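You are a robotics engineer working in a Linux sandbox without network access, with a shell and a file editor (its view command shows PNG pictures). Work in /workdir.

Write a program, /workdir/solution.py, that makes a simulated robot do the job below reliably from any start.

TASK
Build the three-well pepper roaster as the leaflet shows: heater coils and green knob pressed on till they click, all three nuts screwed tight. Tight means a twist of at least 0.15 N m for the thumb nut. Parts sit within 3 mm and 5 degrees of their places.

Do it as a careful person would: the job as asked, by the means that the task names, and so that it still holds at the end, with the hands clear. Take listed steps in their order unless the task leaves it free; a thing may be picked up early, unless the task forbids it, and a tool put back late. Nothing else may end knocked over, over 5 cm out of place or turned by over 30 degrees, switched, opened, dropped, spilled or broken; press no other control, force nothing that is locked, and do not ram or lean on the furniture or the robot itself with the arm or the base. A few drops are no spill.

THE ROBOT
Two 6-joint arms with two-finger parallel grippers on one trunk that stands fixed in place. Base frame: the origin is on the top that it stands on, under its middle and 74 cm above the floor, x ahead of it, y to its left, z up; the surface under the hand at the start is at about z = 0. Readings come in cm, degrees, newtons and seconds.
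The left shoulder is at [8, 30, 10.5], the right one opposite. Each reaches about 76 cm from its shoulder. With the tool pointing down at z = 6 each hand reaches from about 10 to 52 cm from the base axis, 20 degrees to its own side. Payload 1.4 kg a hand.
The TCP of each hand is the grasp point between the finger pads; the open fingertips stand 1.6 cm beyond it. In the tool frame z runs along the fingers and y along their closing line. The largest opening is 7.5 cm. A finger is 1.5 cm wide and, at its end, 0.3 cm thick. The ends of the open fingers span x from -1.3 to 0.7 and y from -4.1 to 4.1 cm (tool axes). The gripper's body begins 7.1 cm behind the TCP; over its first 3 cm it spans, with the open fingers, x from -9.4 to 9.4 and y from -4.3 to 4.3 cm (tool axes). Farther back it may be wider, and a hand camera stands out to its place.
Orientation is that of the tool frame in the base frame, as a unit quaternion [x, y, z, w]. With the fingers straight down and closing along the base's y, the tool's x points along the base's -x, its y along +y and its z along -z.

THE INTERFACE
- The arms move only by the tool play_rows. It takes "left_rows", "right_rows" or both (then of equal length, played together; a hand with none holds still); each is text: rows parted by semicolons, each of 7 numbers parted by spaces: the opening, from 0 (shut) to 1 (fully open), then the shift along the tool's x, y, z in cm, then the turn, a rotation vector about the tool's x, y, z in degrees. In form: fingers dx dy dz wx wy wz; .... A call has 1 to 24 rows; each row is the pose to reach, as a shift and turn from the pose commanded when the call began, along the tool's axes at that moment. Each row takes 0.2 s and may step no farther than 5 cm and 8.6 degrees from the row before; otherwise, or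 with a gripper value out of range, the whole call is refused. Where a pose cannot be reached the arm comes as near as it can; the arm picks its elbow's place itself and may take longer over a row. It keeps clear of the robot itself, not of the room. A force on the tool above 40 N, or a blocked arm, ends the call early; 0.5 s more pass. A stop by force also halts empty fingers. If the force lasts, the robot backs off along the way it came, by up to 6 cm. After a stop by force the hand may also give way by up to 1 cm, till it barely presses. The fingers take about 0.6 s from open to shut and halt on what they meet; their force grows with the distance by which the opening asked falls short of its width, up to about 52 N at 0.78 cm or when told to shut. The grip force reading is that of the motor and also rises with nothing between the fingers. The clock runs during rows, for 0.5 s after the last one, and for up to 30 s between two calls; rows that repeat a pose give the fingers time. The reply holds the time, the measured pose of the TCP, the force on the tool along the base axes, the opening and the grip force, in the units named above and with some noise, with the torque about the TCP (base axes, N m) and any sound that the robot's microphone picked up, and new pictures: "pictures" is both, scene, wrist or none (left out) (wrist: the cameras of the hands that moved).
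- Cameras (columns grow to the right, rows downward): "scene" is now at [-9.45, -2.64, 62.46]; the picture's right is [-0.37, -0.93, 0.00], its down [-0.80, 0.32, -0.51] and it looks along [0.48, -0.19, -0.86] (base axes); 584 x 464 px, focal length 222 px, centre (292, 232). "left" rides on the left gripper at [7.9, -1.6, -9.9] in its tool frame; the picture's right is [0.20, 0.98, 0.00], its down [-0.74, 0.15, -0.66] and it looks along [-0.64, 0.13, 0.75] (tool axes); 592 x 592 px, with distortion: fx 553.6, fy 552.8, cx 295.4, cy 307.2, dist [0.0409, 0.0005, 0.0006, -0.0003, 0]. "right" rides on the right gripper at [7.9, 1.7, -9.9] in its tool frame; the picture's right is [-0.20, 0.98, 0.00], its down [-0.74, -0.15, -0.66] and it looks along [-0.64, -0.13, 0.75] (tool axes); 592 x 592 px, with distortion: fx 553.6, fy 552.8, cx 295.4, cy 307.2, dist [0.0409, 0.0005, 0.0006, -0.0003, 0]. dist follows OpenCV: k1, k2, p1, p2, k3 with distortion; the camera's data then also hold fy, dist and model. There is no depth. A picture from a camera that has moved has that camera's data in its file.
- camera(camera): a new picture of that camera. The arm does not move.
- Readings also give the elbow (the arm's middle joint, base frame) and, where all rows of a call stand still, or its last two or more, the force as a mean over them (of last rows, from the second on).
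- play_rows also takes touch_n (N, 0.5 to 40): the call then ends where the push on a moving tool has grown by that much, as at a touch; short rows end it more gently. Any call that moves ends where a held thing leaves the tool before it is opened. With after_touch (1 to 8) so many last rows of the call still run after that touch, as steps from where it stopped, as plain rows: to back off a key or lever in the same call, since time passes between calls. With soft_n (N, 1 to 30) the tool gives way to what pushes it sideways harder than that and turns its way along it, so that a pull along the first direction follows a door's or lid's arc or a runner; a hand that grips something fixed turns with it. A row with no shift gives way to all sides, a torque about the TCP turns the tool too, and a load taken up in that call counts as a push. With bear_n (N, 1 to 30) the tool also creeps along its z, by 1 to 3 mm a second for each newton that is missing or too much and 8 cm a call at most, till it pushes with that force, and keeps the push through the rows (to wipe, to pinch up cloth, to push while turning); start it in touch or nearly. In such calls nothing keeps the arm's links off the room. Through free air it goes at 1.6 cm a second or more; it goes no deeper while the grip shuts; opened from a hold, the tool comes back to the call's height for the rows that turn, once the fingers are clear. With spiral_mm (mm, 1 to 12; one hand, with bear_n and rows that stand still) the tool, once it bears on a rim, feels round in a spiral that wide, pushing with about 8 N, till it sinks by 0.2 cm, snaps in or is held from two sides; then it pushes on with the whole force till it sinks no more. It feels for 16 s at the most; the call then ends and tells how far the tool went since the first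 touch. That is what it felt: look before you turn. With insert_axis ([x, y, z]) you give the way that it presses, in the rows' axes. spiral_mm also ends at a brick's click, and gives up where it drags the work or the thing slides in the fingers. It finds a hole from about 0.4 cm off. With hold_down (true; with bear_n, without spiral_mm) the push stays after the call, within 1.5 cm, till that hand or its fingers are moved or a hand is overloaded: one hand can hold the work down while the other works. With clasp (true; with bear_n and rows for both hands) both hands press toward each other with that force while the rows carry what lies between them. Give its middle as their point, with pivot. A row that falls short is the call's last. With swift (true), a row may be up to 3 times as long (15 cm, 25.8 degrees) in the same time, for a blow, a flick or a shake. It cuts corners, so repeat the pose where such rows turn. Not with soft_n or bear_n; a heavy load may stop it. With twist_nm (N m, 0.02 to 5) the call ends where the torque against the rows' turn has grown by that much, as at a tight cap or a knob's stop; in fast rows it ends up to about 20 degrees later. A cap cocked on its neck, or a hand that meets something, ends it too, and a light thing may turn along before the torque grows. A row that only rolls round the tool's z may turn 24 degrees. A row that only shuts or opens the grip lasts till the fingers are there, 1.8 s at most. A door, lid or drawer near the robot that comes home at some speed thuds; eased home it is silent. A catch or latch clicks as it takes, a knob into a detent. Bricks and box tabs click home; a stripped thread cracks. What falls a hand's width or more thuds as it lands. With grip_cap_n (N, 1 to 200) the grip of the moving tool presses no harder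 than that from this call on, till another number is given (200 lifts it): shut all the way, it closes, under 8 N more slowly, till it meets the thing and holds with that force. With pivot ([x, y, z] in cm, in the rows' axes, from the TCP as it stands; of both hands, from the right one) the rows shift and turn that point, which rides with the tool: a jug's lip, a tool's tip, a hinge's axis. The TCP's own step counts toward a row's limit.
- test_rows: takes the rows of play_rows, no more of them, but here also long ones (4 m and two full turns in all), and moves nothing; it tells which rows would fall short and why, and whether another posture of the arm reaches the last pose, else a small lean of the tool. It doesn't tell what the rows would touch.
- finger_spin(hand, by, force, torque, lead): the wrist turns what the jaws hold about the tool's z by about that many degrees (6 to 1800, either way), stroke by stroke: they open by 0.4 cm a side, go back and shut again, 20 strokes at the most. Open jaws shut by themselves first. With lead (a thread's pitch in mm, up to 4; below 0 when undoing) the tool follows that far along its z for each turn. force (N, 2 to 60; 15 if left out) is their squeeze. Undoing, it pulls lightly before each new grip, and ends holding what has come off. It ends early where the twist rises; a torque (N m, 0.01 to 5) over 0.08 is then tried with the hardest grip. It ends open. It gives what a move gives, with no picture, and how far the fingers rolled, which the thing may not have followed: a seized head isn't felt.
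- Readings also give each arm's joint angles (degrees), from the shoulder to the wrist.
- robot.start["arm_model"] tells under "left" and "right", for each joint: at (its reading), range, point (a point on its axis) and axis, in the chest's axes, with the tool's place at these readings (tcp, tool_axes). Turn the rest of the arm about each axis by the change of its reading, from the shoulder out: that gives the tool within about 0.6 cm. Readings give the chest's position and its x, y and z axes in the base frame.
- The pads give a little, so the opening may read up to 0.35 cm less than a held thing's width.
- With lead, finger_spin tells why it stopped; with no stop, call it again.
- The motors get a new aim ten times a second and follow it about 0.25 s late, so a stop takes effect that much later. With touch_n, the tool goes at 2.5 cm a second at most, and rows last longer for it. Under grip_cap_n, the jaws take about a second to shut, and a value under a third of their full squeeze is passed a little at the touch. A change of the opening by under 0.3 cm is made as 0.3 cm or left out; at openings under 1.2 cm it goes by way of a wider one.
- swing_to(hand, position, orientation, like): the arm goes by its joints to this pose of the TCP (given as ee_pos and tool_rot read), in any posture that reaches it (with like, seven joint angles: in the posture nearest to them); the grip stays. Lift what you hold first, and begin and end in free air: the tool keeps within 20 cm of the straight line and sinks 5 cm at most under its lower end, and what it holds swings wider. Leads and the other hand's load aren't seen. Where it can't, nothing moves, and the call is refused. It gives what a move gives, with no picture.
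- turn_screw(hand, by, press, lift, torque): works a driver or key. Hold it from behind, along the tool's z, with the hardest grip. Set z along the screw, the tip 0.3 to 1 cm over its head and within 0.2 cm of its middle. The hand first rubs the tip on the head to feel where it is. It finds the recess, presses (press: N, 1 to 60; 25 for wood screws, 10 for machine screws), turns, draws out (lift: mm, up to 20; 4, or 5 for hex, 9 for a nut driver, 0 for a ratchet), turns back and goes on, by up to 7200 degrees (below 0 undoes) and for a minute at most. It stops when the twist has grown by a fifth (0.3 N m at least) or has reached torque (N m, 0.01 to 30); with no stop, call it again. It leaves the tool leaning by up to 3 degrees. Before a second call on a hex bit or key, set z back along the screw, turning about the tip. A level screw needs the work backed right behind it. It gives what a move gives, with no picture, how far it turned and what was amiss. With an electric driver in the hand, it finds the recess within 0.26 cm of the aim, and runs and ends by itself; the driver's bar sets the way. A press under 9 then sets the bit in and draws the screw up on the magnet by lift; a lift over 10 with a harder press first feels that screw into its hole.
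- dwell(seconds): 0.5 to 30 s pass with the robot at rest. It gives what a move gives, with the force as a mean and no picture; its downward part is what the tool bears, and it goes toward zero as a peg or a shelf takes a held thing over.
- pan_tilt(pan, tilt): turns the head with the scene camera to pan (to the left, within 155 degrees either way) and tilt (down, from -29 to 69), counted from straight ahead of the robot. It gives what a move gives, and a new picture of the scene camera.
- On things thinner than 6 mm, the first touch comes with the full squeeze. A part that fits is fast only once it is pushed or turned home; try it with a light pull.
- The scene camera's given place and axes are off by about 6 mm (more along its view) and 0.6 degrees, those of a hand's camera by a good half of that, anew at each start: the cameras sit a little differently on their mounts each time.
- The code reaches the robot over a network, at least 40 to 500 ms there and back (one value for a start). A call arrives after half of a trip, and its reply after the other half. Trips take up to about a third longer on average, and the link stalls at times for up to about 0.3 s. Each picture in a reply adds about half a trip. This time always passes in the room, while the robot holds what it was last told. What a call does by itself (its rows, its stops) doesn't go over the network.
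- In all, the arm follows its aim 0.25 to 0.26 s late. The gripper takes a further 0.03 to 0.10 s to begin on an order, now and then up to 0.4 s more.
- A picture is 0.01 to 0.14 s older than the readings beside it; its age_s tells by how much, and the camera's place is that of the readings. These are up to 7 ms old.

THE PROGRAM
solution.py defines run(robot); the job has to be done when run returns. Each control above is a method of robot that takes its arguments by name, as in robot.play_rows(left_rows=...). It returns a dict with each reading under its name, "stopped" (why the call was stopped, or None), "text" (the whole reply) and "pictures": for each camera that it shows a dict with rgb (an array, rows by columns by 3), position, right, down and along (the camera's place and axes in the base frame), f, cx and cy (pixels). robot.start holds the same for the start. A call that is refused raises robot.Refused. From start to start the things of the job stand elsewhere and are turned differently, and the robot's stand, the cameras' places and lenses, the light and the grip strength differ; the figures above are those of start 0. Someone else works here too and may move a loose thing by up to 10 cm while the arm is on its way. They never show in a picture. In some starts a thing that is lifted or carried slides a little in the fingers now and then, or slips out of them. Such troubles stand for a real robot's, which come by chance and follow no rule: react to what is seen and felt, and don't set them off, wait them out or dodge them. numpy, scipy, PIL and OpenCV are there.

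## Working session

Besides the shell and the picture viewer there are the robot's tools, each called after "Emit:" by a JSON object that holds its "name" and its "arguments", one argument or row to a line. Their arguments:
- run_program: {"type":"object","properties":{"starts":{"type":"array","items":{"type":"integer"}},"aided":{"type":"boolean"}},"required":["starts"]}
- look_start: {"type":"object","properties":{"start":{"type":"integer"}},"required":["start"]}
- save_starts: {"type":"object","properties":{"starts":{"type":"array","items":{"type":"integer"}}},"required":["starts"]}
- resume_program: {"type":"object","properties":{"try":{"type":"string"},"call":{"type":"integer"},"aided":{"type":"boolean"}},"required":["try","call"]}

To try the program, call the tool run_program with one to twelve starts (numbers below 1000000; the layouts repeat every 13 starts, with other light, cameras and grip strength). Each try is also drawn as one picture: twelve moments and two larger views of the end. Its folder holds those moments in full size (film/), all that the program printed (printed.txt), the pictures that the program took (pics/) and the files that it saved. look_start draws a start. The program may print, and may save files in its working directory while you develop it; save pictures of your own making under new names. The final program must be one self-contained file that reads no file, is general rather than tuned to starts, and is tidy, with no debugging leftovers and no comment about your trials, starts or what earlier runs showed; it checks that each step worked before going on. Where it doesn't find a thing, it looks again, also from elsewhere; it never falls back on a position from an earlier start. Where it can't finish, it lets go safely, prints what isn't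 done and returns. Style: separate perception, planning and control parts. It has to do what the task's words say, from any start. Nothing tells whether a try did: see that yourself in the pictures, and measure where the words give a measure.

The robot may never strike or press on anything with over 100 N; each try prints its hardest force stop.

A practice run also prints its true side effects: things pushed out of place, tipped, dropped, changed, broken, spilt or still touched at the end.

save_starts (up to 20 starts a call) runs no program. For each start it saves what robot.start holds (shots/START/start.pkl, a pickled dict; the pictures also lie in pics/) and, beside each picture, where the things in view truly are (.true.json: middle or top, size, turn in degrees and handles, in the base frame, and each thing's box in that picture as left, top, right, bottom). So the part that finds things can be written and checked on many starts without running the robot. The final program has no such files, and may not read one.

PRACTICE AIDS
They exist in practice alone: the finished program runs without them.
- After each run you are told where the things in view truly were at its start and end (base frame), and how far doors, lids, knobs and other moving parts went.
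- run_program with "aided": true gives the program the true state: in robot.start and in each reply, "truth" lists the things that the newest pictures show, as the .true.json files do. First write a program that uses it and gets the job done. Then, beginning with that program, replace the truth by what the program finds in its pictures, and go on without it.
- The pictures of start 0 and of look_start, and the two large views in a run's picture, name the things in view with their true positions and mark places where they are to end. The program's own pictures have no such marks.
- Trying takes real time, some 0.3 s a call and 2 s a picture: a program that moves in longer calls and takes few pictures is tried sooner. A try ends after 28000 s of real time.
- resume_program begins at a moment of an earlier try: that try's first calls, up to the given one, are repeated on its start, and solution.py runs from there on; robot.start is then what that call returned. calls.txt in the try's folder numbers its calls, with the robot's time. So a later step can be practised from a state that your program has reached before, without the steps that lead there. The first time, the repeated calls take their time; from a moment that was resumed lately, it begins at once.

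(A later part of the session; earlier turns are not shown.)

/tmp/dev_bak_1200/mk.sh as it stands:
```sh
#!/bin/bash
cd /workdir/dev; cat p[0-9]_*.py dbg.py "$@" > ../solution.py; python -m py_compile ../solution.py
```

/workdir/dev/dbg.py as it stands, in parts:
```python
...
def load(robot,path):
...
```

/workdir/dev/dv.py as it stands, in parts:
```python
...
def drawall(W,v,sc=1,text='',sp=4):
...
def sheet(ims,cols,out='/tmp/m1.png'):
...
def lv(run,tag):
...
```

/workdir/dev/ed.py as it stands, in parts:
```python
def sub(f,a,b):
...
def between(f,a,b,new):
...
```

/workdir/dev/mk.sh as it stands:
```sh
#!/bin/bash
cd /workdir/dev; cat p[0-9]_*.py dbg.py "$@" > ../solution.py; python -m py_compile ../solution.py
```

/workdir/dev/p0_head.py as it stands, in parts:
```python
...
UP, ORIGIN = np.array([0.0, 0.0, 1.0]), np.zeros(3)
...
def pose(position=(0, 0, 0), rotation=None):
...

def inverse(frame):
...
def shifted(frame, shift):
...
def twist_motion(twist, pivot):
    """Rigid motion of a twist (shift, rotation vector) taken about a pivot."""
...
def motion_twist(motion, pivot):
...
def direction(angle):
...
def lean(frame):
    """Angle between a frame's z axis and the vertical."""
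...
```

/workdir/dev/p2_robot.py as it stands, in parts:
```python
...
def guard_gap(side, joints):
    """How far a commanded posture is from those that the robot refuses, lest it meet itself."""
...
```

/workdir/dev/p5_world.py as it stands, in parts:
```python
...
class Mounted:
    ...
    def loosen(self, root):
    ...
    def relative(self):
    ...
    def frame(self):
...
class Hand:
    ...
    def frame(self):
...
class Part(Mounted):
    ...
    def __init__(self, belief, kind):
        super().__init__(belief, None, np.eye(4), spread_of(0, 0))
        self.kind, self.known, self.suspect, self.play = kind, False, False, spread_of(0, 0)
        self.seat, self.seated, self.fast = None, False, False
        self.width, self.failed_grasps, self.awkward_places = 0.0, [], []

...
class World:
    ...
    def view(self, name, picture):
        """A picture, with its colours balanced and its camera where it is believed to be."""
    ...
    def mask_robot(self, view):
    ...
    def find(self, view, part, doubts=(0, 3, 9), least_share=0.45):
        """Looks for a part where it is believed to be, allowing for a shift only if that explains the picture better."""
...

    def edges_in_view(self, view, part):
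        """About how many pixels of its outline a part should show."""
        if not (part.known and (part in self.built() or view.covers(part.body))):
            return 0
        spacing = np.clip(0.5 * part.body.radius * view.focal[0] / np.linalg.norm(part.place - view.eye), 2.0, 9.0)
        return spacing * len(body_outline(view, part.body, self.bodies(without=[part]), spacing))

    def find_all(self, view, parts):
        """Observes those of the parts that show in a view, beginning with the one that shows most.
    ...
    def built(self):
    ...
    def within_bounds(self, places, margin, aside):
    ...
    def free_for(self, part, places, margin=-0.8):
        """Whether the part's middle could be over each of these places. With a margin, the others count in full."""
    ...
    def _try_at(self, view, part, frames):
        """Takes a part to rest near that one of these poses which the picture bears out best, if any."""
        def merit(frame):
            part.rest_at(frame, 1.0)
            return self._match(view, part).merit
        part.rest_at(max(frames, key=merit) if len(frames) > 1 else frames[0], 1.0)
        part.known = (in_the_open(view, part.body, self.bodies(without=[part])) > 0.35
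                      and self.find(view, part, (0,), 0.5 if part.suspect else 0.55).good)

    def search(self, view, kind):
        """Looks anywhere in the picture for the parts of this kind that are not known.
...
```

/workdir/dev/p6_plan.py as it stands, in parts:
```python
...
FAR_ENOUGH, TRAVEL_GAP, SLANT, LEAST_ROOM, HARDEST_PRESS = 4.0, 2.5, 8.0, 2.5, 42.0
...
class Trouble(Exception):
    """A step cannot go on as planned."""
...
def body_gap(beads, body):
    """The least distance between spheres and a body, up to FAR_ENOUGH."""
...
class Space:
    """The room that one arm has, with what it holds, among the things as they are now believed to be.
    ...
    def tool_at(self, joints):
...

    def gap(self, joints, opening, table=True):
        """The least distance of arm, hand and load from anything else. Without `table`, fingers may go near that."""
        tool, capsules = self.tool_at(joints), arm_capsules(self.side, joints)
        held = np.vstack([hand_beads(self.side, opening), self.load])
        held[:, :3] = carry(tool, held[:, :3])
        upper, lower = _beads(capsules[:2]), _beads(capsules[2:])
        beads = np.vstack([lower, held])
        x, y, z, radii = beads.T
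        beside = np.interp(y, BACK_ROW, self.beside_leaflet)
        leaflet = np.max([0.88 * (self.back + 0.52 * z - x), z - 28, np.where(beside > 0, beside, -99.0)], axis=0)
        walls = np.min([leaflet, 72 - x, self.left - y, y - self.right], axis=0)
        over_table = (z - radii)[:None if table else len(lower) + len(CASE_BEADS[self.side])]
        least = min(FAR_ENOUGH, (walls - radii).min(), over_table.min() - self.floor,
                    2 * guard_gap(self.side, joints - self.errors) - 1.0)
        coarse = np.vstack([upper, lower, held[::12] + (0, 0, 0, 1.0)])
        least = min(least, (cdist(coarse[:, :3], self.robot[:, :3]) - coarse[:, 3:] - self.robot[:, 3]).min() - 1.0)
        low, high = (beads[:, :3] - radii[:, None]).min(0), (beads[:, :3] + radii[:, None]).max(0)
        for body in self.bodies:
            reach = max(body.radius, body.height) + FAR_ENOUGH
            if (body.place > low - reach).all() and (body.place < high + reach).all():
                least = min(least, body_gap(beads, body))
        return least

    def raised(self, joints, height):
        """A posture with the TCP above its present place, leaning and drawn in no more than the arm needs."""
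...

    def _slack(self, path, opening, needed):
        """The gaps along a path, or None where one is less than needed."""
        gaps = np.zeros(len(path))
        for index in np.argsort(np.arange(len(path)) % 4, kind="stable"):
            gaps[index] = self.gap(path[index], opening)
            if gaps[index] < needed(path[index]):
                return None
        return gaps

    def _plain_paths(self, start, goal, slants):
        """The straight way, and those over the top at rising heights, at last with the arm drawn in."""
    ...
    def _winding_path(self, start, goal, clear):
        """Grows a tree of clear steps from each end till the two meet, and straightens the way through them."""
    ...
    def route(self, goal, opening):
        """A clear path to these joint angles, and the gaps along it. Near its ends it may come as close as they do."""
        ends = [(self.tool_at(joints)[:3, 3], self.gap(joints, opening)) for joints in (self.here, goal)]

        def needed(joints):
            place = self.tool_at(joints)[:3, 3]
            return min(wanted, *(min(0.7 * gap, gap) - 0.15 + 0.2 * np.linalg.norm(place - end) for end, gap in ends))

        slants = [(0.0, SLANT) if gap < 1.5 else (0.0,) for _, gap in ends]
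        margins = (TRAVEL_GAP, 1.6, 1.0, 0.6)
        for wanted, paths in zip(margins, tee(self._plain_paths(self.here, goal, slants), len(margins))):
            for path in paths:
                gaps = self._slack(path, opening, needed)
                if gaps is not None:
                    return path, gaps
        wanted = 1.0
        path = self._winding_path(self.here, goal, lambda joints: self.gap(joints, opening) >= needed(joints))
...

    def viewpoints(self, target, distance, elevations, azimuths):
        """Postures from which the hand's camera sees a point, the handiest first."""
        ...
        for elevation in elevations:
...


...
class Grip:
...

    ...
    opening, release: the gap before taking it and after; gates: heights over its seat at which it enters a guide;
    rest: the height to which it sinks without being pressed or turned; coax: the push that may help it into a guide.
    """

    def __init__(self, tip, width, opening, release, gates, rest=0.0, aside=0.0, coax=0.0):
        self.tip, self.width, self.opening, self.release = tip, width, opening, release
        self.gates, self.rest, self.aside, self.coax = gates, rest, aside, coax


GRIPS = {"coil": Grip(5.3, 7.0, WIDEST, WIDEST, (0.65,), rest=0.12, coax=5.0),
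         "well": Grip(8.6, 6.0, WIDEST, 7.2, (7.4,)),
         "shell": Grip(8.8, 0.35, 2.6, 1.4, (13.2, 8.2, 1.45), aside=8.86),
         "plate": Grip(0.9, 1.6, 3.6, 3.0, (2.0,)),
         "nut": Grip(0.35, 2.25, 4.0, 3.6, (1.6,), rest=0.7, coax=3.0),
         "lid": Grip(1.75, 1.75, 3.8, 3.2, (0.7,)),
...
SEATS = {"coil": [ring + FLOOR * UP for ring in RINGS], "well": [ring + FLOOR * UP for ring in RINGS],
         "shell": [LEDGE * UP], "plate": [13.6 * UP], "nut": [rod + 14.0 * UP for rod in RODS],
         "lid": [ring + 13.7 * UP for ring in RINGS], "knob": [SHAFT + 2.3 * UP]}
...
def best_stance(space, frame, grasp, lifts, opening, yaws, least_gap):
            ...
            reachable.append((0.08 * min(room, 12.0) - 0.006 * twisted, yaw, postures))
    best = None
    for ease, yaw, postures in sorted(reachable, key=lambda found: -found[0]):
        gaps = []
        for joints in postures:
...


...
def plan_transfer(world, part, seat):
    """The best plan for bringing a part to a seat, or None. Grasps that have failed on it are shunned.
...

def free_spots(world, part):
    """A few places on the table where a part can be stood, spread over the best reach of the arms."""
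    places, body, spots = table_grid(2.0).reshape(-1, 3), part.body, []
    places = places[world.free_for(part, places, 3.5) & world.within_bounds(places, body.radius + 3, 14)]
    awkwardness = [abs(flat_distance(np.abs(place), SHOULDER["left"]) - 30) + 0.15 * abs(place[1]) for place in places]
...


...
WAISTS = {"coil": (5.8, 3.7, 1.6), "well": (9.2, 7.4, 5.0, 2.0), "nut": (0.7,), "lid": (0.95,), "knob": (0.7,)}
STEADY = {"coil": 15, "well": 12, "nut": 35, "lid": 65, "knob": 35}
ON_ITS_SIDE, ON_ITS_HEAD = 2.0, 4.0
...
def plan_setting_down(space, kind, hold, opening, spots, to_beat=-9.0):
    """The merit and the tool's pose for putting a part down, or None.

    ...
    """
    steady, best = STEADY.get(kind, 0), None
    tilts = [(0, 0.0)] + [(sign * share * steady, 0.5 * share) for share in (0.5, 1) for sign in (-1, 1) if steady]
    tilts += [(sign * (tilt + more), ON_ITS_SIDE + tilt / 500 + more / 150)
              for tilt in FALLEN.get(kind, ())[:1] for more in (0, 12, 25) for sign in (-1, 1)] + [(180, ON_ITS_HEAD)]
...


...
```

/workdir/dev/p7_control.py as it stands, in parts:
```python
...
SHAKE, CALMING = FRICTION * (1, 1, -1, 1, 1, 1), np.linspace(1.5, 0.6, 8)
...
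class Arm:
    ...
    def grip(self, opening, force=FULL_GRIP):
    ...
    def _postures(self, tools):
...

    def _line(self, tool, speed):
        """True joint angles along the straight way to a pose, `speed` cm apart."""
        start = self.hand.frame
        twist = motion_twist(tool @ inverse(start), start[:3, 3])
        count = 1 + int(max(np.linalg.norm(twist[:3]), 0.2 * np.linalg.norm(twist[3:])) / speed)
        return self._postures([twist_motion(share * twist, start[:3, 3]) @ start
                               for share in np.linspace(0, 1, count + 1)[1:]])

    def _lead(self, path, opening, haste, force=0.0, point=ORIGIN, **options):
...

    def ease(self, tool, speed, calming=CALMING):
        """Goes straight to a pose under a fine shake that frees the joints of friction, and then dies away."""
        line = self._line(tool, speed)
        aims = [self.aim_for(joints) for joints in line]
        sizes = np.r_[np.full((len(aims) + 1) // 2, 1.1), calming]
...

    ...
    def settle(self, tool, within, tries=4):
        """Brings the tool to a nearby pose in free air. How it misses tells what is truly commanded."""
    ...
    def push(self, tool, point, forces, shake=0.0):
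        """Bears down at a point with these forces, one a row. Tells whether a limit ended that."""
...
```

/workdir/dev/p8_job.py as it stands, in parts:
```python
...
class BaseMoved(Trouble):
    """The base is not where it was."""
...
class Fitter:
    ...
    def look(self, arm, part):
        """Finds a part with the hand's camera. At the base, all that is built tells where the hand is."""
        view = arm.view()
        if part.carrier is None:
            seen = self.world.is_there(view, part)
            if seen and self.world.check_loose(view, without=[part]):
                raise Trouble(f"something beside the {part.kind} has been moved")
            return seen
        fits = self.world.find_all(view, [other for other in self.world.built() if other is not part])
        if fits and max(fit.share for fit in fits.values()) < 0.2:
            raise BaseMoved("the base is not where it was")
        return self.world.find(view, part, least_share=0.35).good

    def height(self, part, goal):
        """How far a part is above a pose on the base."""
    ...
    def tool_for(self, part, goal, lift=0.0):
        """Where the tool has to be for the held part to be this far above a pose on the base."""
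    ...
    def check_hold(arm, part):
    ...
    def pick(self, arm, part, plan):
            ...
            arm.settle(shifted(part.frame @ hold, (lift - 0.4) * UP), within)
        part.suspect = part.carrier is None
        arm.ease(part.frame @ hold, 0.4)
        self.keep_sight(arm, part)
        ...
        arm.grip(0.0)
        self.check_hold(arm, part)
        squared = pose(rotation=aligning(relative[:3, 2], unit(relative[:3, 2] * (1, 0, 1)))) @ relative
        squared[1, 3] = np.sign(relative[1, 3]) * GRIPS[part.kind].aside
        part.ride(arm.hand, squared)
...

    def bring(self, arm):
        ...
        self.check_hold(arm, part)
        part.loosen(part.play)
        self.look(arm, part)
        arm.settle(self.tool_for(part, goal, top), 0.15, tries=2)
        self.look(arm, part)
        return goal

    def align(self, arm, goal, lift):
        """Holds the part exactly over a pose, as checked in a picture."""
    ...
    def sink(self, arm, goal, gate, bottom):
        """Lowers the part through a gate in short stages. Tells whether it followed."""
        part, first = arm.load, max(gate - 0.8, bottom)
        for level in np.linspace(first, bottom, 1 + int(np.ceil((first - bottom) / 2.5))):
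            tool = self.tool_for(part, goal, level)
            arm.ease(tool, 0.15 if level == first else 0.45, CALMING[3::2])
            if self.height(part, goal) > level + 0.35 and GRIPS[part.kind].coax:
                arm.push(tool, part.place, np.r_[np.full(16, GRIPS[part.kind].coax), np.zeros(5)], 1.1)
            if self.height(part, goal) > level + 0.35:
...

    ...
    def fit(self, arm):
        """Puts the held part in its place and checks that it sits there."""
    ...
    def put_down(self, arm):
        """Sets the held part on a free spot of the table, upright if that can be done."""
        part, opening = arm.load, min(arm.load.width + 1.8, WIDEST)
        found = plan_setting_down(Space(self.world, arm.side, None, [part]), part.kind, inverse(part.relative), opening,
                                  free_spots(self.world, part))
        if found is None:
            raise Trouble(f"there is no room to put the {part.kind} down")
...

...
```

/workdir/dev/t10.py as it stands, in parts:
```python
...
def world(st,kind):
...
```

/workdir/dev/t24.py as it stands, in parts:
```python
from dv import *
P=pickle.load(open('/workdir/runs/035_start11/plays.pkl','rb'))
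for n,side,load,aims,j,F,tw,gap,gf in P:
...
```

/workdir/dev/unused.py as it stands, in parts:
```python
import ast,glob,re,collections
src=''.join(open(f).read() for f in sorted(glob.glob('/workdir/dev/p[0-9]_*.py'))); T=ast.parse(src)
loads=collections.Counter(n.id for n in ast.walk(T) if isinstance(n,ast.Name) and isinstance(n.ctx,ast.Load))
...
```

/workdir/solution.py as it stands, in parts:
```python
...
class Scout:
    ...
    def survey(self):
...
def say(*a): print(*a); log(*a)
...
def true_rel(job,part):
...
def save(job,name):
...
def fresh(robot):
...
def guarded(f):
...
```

View /tmp/m1.png

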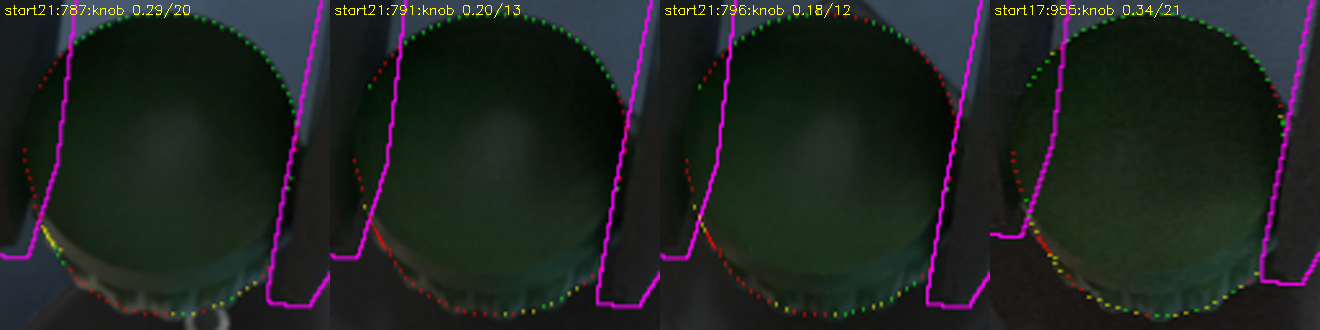

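```bash
cd /workdir/dev; mkdir -p bak/c1515 && cp p*.py bak/c1515/; cat ed.py; cat > /tmp/e.py <<'EOF'
import sys; sys.path.insert(0,'/workdir/dev')
from ed import *
# 1 duplicates
sub('p5_world.py','''                      and self.find(view, part, (0,), 0.5 if part.suspect else 0.55).good)
''','''                      and self.find(view, part, (0,), 0.5 if part.suspect else 0.55).good
                      and self.free_for(part, part.body.middle * (1, 1, 0)))
''')
# 2 route
sub('p6_plan.py','''    def gap(self, joints, opening, table=True):
        """The least distance of arm, hand and load from anything else. Without `table`, fingers may go near that."""
''','''    def gap(self, joints, opening, table=True):
        return self.gaps(joints, opening, table)[0]

    def gaps(self, joints, opening, table=True):
        """The least distance of arm, hand and load from all that they keep clear of, and from the parts alone.

        Without `table`, the fingers may go near that.
        """
''')
sub('p6_plan.py','''        least = min(FAR_ENOUGH, (walls - radii).min(), over_table.min() - self.floor,
                    2 * guard_gap(self.side, joints - self.errors) - 1.0)
        coarse = np.vstack([upper, lower, held[::12] + (0, 0, 0, 1.0)])
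        least = min(least, (cdist(coarse[:, :3], self.robot[:, :3]) - coarse[:, 3:] - self.robot[:, 3]).min() - 1.0)
        low, high = (beads[:, :3] - radii[:, None]).min(0), (beads[:, :3] + radii[:, None]).max(0)
        for body in self.bodies:
            reach = max(body.radius, body.height) + FAR_ENOUGH
            if (body.place > low - reach).all() and (body.place < high + reach).all():
                least = min(least, body_gap(beads, body))
        return least
''','''        coarse = np.vstack([upper, lower, held[::12] + (0, 0, 0, 1.0)])
        limits = [(walls - radii).min(), over_table.min() - self.floor, 2 * guard_gap(self.side, joints - self.errors) - 1.0,
                  (cdist(coarse[:, :3], self.robot[:, :3]) - coarse[:, 3:] - self.robot[:, 3]).min() - 1.0]
        low, high, least = (beads[:, :3] - radii[:, None]).min(0), (beads[:, :3] + radii[:, None]).max(0), FAR_ENOUGH
        for body in self.bodies:
            reach = max(body.radius, body.height) + FAR_ENOUGH
            if (body.place > low - reach).all() and (body.place < high + reach).all():
                least = min(least, body_gap(beads, body))
        return np.array([min(least, *limits), least])
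''')
sub('p6_plan.py','''    def _slack(self, path, opening, needed):
        """The gaps along a path, or None where one is less than needed."""
        gaps = np.zeros(len(path))
        for index in np.argsort(np.arange(len(path)) % 4, kind="stable"):
            gaps[index] = self.gap(path[index], opening)
            if gaps[index] < needed(path[index]):
                return None
        return gaps

''','')
between('p6_plan.py','''        ends = [(self.tool_at(joints)[:3, 3], self.gap(joints''','''    def viewpoints(''','''        ends = [(self.tool_at(joints)[:3, 3], self.gaps(joints, opening)) for joints in (self.here, goal)]

        def clear(joints, margin=1.0):
            place = self.tool_at(joints)[:3, 3]
            allowed = [np.minimum(0.7 * gaps, gaps) - 0.15 + 0.2 * np.linalg.norm(place - end) for end, gaps in ends]
            return (self.gaps(joints, opening) >= np.minimum(margin, np.min(allowed, axis=0))).all()

        slants = [(0.0, SLANT) if gaps[0] < 1.5 else (0.0,) for _, gaps in ends]
        margins = (TRAVEL_GAP, 1.6, 1.0, 0.6)
        plain = (path for margin, paths in zip(margins, tee(self._plain_paths(self.here, goal, slants), len(margins)))
                 for path in paths if all(clear(joints, margin) for first in range(4) for joints in path[first::4]))
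        path = next(plain, None)
        path = self._winding_path(self.here, goal, clear) if path is None else path
        return path, np.array([self.gap(joints, opening) for joints in path])

''')
# 3 shell
sub('p6_plan.py','''    rest: the height to which it sinks without being pressed or turned; coax: the push that may help it into a guide.
''','''    rest: the height to which it sinks without being pressed or turned; coax: the push that may help it into a guide;
    circle: the radius in which it feels for its last guide, if it hides that from the camera.
''')
sub('p6_plan.py','''aside=0.0, coax=0.0):''','''aside=0.0, coax=0.0, circle=0.0):''')
sub('p6_plan.py','''self.gates, self.rest, self.aside, self.coax = gates, rest, aside, coax''','''self.gates, self.rest, self.aside, self.coax, self.circle = gates, rest, aside, coax, circle''')
sub('p6_plan.py','''aside=8.86),''','''aside=8.86, circle=0.35),''')
sub('p6_plan.py','''STEADY = {"coil": 15, "well": 12, "nut": 35, "lid": 65, "knob": 35}''','''STEADY = {"coil": 15, "well": 12, "shell": 30, "plate": 30, "nut": 35, "lid": 65, "knob": 35}''')
sub('p6_plan.py','''    steady, best = STEADY.get(kind, 0), None
    tilts = [(0, 0.0)] + [(sign * share * steady, 0.5 * share) for share in (0.5, 1) for sign in (-1, 1) if steady]
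''','''    best = None
    tilts = [(0, 0.0)] + [(sign * share * STEADY[kind], 0.5 * share) for share in (0.5, 1) for sign in (-1, 1)]
''')
sub('p7_control.py','''    def _line(self, tool, speed):
        """True joint angles along the straight way to a pose, `speed` cm apart."""
''','''    def _line(self, tool, speed, circle=0.0):
        """True joint angles along the straight way to a pose, `speed` cm apart, or winding round it in a level circle."""
''')
sub('p7_control.py','''        return self._postures([twist_motion(share * twist, start[:3, 3]) @ start
                               for share in np.linspace(0, 1, count + 1)[1:]])
''','''        return self._postures([shifted(twist_motion(step / count * twist, start[:3, 3]) @ start,
                                       circle * min(1, step / 4, (count - step) / 4) * direction(36 * step))
                               for step in range(1, count + 1)])
''')
sub('p7_control.py','''    def ease(self, tool, speed, calming=CALMING):
        """Goes straight to a pose under a fine shake that frees the joints of friction, and then dies away."""
        line = self._line(tool, speed)
''','''    def ease(self, tool, speed, calming=CALMING, circle=0.0):
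        """Goes to a nearby pose under a fine shake that frees the joints of friction, and then dies away."""
        line = self._line(tool, speed, circle)
''')
sub('p8_job.py','''        part, first = arm.load, max(gate - 0.8, bottom)
        for level''','''        part, grip, first = arm.load, GRIPS[arm.load.kind], max(gate - 0.8, bottom)
        if grip.circle and gate == grip.gates[-1]:
            arm.ease(self.tool_for(part, goal, bottom - 0.1), 0.035, CALMING[3::2], grip.circle)
            return self.height(part, goal) < first
        for level''')
sub('p8_job.py','''level + 0.35 and GRIPS[part.kind].coax:
                arm.push(tool, part.place, np.r_[np.full(16, GRIPS[part.kind].coax), np.zeros(5)], 1.1)''','''level + 0.35 and grip.coax:
                arm.push(tool, part.place, np.r_[np.full(16, grip.coax), np.zeros(5)], 1.1)''')
sub('p8_job.py','''        fits = self.world.find_all(view, [other for other in self.world.built() if other is not part])
        if fits and max(fit.share for fit in fits.values()) < 0.2:
            raise BaseMoved("the base is not where it was")
        return self.world.find(view, part, least_share=0.35).good
''','''        self.check_base(view, part)
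        if part is not arm.load:
            return self.world.find(view, part, least_share=0.35).good
        if not self.world.find_held(view, part):
            raise Trouble(f"the {part.kind} has shifted in the fingers")
        return True

    def check_base(self, view, part):
        fits = self.world.find_all(view, [other for other in self.world.built() if other is not part])
        if fits and max(fit.share for fit in fits.values()) < 0.2:
            raise BaseMoved("the base is not where it was")
''')
sub('p8_job.py','''        self.check_hold(arm, part)
        self.world.find(arm.view(), part, least_share=0.35)
''','''        self.check_hold(arm, part)
        self.world.find_held(arm.view(), part)
''')
sub('p8_job.py','''        part.loosen(part.play)
        self.world.find(arm.view(), part, least_share=0.35)
''','''        part.loosen(part.play)
        self.world.find_held(arm.view(), part)
''')
sub('p8_job.py','''        arm.settle(self.tool_for(part, goal, top), 0.15, tries=2)
        self.look(arm, part)
''','''        arm.settle(self.tool_for(part, goal, top), 0.15, tries=2)
        self.look(arm, part)
        if GRIPS[part.kind].circle:
            self.check_base(self.rig.view("scene"), part)
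''')
sub('p5_world.py','''    def edges_in_view(self''','''    def find_held(self, view, part):
        """Observes a part in the fingers, even one that has swivelled far. The dark knob may hardly show there."""
        return (self.find(view, part, least_share=0.35).good or self.find(view, part, (20, 35), 0.5).good
                or part.kind == "knob")

    def edges_in_view(self''')
EOF
python /tmp/e.py && python t24.py | tail -32 | cut -c1-150
```

```text
def sub(f,a,b):
    s=open(f).read(); assert s.count(a)==1,(f,a,s.count(a)); open(f,'w').write(s.replace(a,b))
def between(f,a,b,new):
    s=open(f).read(); i=s.index(a); j=s.index(b,i+1) if b else len(s); open(f,'w').write(s[:i]+new+s[j:])
38 left shell [ 38.13 -16.05  12.1 ] lean 42 F [-6.3  7.5 -7.3] gap 0.35 51.0 lag [-0.02 -0.21  3.76  0.51 -0.86  1.09]
39 left shell [ 38.55 -16.7   13.81] lean 44 F [-6.6  8.9 -6.9] gap 0.35 51.4 lag [ 0.04  0.17 -0.1   2.03 -0.89  1.44]
40 left shell [ 38.5  -16.66  13.71] lean 44 F [-7.2  8.1 -7.4] gap 0.35 51.2 lag [ 0.01  0.33 -0.3   2.4  -1.03  1.51]
42 left shell [27.92 -3.32 29.53] lean 42 F [ 3.1 -4.8  2.1] gap 0.28 50.5 lag [-0.24  0.65  1.18 -1.35 -3.42  0.23]
43 left shell [27.88 -3.23 29.6 ] lean 42 F [ 3.6 -5.2  2. ] gap 0.28 50.9 lag [-0.15  0.59  1.06  0.17 -1.79  0.61]
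44 left shell [27.92 -2.28 25.9 ] lean 40 F [-0.3  0.5 -5. ] gap 0.28 51.1 lag [-0.08  0.    2.1   0.96 -1.21  1.06]
45 left shell [28.   -2.25 26.62] lean 41 F [ 0.6  0.3 -3.7] gap 0.28 50.9 lag [ 0.02  0.03  0.67  1.59 -0.72  0.91]
(47.0, np.float64(63.46595615343173), -75.0)
[53. 39. 57. 42. 85. -4.] gap -5.7 shell [ 46.7 -12.3   8.7] tilt 1 low 3.0 maxx 55.7 base 4.0
[53. 41. 52. 46. 85. -4.] gap -5.0 shell [ 46.7 -12.4  10.3] tilt 1 low 4.7 maxx 55.8 base 4.0
[53. 42. 46. 51. 85. -4.] gap -4.2 shell [ 46.7 -12.3  12. ] tilt 1 low 6.3 maxx 55.7 base 4.0
[53. 41. 42. 53. 85. -4.] gap -3.4 shell [ 46.8 -12.5  14.2] tilt 2 low 8.3 maxx 55.9 base 4.0
[53. 41. 38. 55. 85. -4.] gap -2.5 shell [ 46.9 -12.6  16.5] tilt 4 low 10.3 maxx 56.1 base 4.0
[53. 42. 32. 58. 85. -4.] gap -1.2 shell [ 47.  -12.7  18.7] tilt 6 low 12.2 maxx 56.2 base 4.0
[53. 38. 36. 54. 85. -4.] gap -0.4 shell [ 47.2 -13.   21. ] tilt 10 low 14.0 maxx 56.6 base 4.0
[53. 35. 38. 51. 85. -4.] gap 0.4 shell [ 47.3 -13.2  23.4] tilt 14 low 15.8 maxx 57.0 base 4.0
[53. 33. 40. 47. 85. -4.] gap 1.2 shell [ 47.5 -13.4  25.7] tilt 18 low 17.6 maxx 57.3 base 4.0
[53. 31. 42. 44. 85. -3.] gap 2.1 shell [ 47.6 -13.6  28.1] tilt 22 low 19.6 maxx 57.6 base 4.0
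[53. 29. 42. 45. 86. -1.] gap 3.0 shell [ 46.7 -12.7  28.9] tilt 22 low 20.4 maxx 56.7 base 4.0
[54. 27. 42. 51. 90.  3.] gap 4.0 shell [ 44.8 -10.6  28.3] tilt 19 low 20.1 maxx 54.6 base 4.0
[56. 26. 42. 56. 94.  8.] gap 4.0 shell [42.8 -8.3 27.8] tilt 16 low 20.0 maxx 52.4 base 4.0
[57. 24. 41. 61. 98. 12.] gap 4.0 shell [40.8 -6.  27.5] tilt 13 low 20.0 maxx 50.3 base 4.0
[ 58.  23.  41.  66. 102.  16.] gap 4.0 shell [38.8 -3.5 27.4] tilt 10 low 20.3 maxx 48.2 base 4.0
[ 59.  21.  41.  72. 106.  21.] gap 4.0 shell [36.9 -1.1 27.5] tilt 8 low 20.7 maxx 46.1 base 4.0
[ 60.  20.  41.  77. 109.  25.] gap 4.0 shell [35.   1.4 27.7] tilt 6 low 21.2 maxx 44.2 base 4.0
[ 61.  18.  41.  82. 113.  30.] gap 4.0 shell [33.1  4.  28.1] tilt 4 low 21.9 maxx 42.3 base 4.0
[ 62.  17.  43.  84. 115.  32.] gap 4.0 shell [32.2  5.3 27.5] tilt 1 low 21.7 maxx 41.3 base 4.0
[ 62.  16.  48.  81. 115.  32.] gap 4.0 shell [32.2  5.4 26.2] tilt 0 low 20.6 maxx 41.2 base 4.0
[ 62.  14.  54.  78. 115.  32.] gap 4.0 shell [32.2  5.4 25.2] tilt 0 low 19.6 maxx 41.2 base 4.0
```

```bash
cd /workdir/dev; cat > t28.py <<'EOF'
from dv import *
ims=[]
for tag in ('043','046'):
    d=lv('035_start11',tag); W=d['world']; v=W.view(d['name'],d['picture']); W.mask_robot(v)
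    p=[p for p in W.parts if p.kind=='shell'][0]; r0=p.relative
    t=time.time(); ok=W.find_held(v,p); print(ok,motion_twist(p.relative@inverse(r0),ORIGIN),'%.1fs'%(time.time()-t),W.find(v,p).share)
    ims.append(drawall(W,v))
    sp=Space(W,'left',None,[p]); f=plan_setting_down(sp,'shell',inverse(p.relative),2.1,free_spots(W,p)); print(len(free_spots(W,p)),f and (f[0],(f[1]@p.relative)[:3,3],lean(f[1]@p.relative)))
sheet(ims,2)
for run in sorted(glob.glob('/workdir/runs/031_*')):
    o=os.path.basename(run)
    for prev,kind in (('well','shell'),('shell','plate')):
        f=max(glob.glob(run+'/ck_%s*.pkl'%prev),key=lambda f:int(''.join(c for c in os.path.basename(f) if c.isdigit())))
        job=pickle.load(open(f,'rb'))[0]; W=job.world
        p=[p for p in W.parts if p.kind==kind][0]
        if not p.known: continue
        plan=plan_transfer(W,p,W.base.frame@pose(SEATS[kind][0]))
        if plan is None: o+=' %s noplan'%kind; continue
        sp=Space(W,plan.side,None,[p]); spots=free_spots(W,p); r=plan_setting_down(sp,kind,plan.hold,plan.width+1.8,spots)
        o+=' | %s %s p%d spots %d %s'%(kind,plan.side,plan.pitch,len(spots),r and '%.1f %s tilt %.0f'%(r[0],(r[1]@inverse(plan.hold))[:2,3],lean(r[1]@inverse(plan.hold))))
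    print(o)
EOF
python t28.py
```

```text
True [  0.13   0.15   1.67   0.29 -31.3   -0.15] 2.0s 0.5483697611363164
2 None
True [  0.17   0.16   1.65   0.05 -30.95   0.06] 2.0s 0.5671193983588818
2 None
031_start13 | shell right p35 spots 12 2.8 [31. 13.] tilt 0 | plate right p14 spots 12 2.8 [27.  3.] tilt 0
031_start14 | shell right p35 spots 6 2.8 [35. 13.] tilt 0 | plate right p21 spots 12 2.7 [35. 13.] tilt 0
031_start15 | shell right p35 spots 10 2.8 [29. 11.] tilt 0 | plate right p21 spots 12 2.8 [29. 11.] tilt 0
031_start17 | shell left p42 spots 7 2.8 [37. 33.] tilt 0 | plate right p28 spots 12 2.8 [ 35. -23.] tilt 0
031_start19 | shell right p35 spots 7 2.8 [33. 17.] tilt 0 | plate right p21 spots 12 2.8 [ 29. -49.] tilt 0
031_start20 | shell right p35 spots 8 2.8 [31. 13.] tilt 0 | plate right p21 spots 12 2.8 [31. 13.] tilt 0
031_start21 | shell left p35 spots 9 2.8 [35. 37.] tilt 0 | plate right p28 spots 12 2.8 [ 35. -21.] tilt 0
031_start22 | shell right p35 spots 5 2.5 [33.97 24.08] tilt 15 | plate right p21 spots 12 2.8 [ 29. -53.] tilt 0
031_start23 | shell right p35 spots 4 2.7 [33. 17.] tilt 0 | plate right p21 spots 12 2.8 [ 31. -47.] tilt 0
031_start24 | shell left p35 spots 6 2.8 [35. 37.] tilt 0 | plate right p28 spots 12 2.8 [ 35. -27.] tilt 0
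```

View /tmp/m1.png

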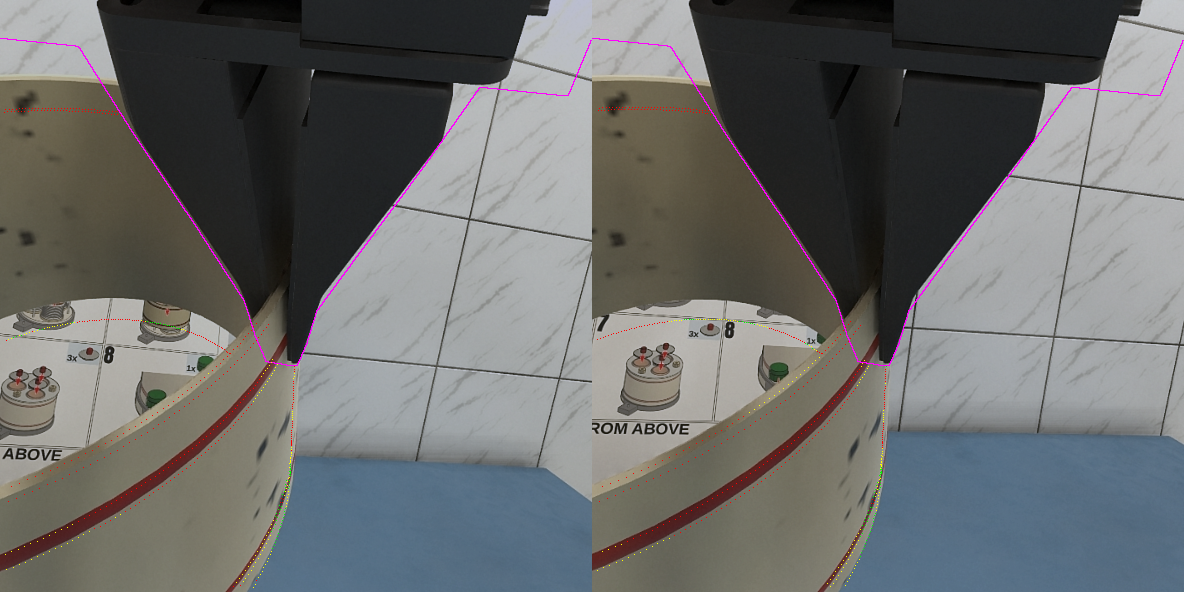

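```bash
cd /workdir/dev; cat > /tmp/e.py <<'EOF'
import sys; sys.path.insert(0,'/workdir/dev')
from ed import *
sub('p8_job.py','''        found = plan_setting_down(Space(self.world, arm.side, None, [part]), part.kind, inverse(part.relative), opening,
                                  free_spots(self.world, part))
        if found is None:''','''        space, hold = Space(self.world, arm.side, None, [part]), inverse(part.relative)
        found = (plan_setting_down(space, part.kind, hold, opening, free_spots(self.world, part))
                 or plan_setting_down(space, part.kind, hold, opening, free_spots(self.world, part, 1.0)))
        if found is None:''')
sub('p6_plan.py','''def free_spots(world, part):''','''def free_spots(world, part, margin=3.5):''')
sub('p6_plan.py','''world.free_for(part, places, 3.5) & world.within_bounds(places, body.radius + 3, 14)]''','''world.free_for(part, places, margin) & world.within_bounds(places, body.radius + margin - 0.5, 14)]''')
EOF
python /tmp/e.py; cat > t29.py <<'EOF'
from dv import *
d=lv('035_start11','043'); W=d['world']; v=W.view(d['name'],d['picture']); W.mask_robot(v)
p=[p for p in W.parts if p.kind=='shell'][0]; W.find_held(v,p)
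print(W.bounds,[(q.kind,q.place[:2].round()) for q in W.parts if q.known and q.carrier is None])
sp=Space(W,'left',None,[p])
for m in (3.5,1.0):
    S=free_spots(W,p,m); f=plan_setting_down(sp,'shell',inverse(p.relative),2.1,S); print(m,[s[:2,3] for s in S],f and (f[0],(f[1]@p.relative)[:3,3],lean(f[1]@p.relative)))
EOF
python t29.py
```

```text
(47.0, np.float64(63.46595615343173), -75.0) [('base', array([32.,  5.])), ('plate', array([ 36., -36.])), ('coil', array([28., 46.])), ('coil', array([30., 20.])), ('coil', array([31., 29.])), ('well', array([38., 38.])), ('well', array([43., 21.])), ('well', array([41., 30.])), ('lid', array([ 8., 12.])), ('lid', array([20., 24.])), ('lid', array([17., 43.])), ('nut', array([ 25., -13.])), ('nut', array([ 23., -20.])), ('nut', array([ 9., -3.])), ('knob', array([13.,  4.]))]
3.5 [array([ 23., -55.]), array([ 29., -59.])] None
1.0 [array([ 25., -53.]), array([ 19., -57.]), array([ 19., -49.]), array([ 31., -57.])] None
```

```bash
cd /workdir/dev; cat > /tmp/e.py <<'EOF'
import sys; sys.path.insert(0,'/workdir/dev')
from ed import *
sub('p8_job.py','''opening, free_spots(self.world, part, 1.0)))''','''opening, [pose(part.taken_from)]))''')
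sub('p6_plan.py','''def free_spots(world, part, margin=3.5):''','''def free_spots(world, part):''')
sub('p6_plan.py','''world.free_for(part, places, margin) & world.within_bounds(places, body.radius + margin - 0.5, 14)]''','''world.free_for(part, places, 3.5) & world.within_bounds(places, body.radius + 3, 14)]''')
sub('p8_job.py','''        """Sets the held part on a free spot of the table, upright if that can be done."""''','''        """Sets the held part on a free spot of the table, else where it came from; upright if that can be done."""''')
sub('p8_job.py','''        part.suspect = part.carrier is None
''','''        if part.carrier is None:
            part.suspect, part.taken_from = True, part.body.middle * (1, 1, 0)
''')
sub('p5_world.py','''        self.width, self.failed_grasps, self.awkward_places = 0.0, [], []''','''        self.width, self.taken_from, self.failed_grasps, self.awkward_places = 0.0, None, [], []''')
EOF
python /tmp/e.py; cat > t29.py <<'EOF'
from dv import *
d=lv('035_start11','043'); W=d['world']; v=W.view(d['name'],d['picture']); W.mask_robot(v)
p=[p for p in W.parts if p.kind=='shell'][0]; W.find_held(v,p)
sp=Space(W,'left',None,[p])
f=plan_setting_down(sp,'shell',inverse(p.relative),2.1,[pose([46.7,-12.3,0])]); print(f and (f[0],(f[1]@p.relative)[:3,3],lean(f[1]@p.relative)))
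EOF
python t29.py; grep -n "suspect" p*.py | cut -c1-170
```

```text
(np.float64(1.5912085307323096), array([ 47.57, -14.96,   4.5 ]), 29.999999999999954)
p5_world.py:105:    It is `suspect` as long as it may have fallen over unseen. `width` is what lay between the fingers when it was taken.
p5_world.py:110:        self.kind, self.known, self.suspect, self.play = kind, False, False, spread_of(0, 0)
p5_world.py:129:        return (0, *FALLEN.get(self.kind, ())) if self.suspect else (0,)
p5_world.py:145:        self.suspect = False
p5_world.py:176:        bodies = self.bodies(without=[part for part in self.parts if part.suspect or part.fallen])
p5_world.py:296:        part.suspect = True
p5_world.py:374:                      and self.find(view, part, (0,), 0.5 if part.suspect else 0.55).good
p5_world.py:396:        """Tells from a close view how a suspect part rests, about where it is believed to be. Else it is lost.
p8_job.py:88:        """Looks from close by how a suspect part rests. The ends of one that lies show best along its axis."""
p8_job.py:100:        part.suspect = not part.known
p8_job.py:108:            suspects = [part for part in self.world.parts if part.known and part.suspect]
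p8_job.py:109:            for part in suspects:
p8_job.py:111:            if all(part.known for part in suspects):
p8_job.py:193:            part.suspect, part.taken_from = True, part.body.middle * (1, 1, 0)
p8_job.py:346:        part.suspect = True
```

```bash
cd /workdir/dev; cat > x10.py <<'EOF'
def run(robot):
    job=fresh(robot); W=job.world
    def go():
        job.scout.survey(); job.step('shell')
        p=[p for p in W.parts if p.kind=='shell'][0]; say('first',true_rel(job,p)); p.seated=p.fast=False
        job.step('shell'); say('second',true_rel(job,p))
    guarded(go); guarded(job.wind_up); save(job,'end'); say('t=%.0f'%job.rig.robot.t)
EOF
./mk.sh x10.py; python -m py_compile ../solution.py && python unused.py
```

```text
def run
undefined []
long lines 0 130
```

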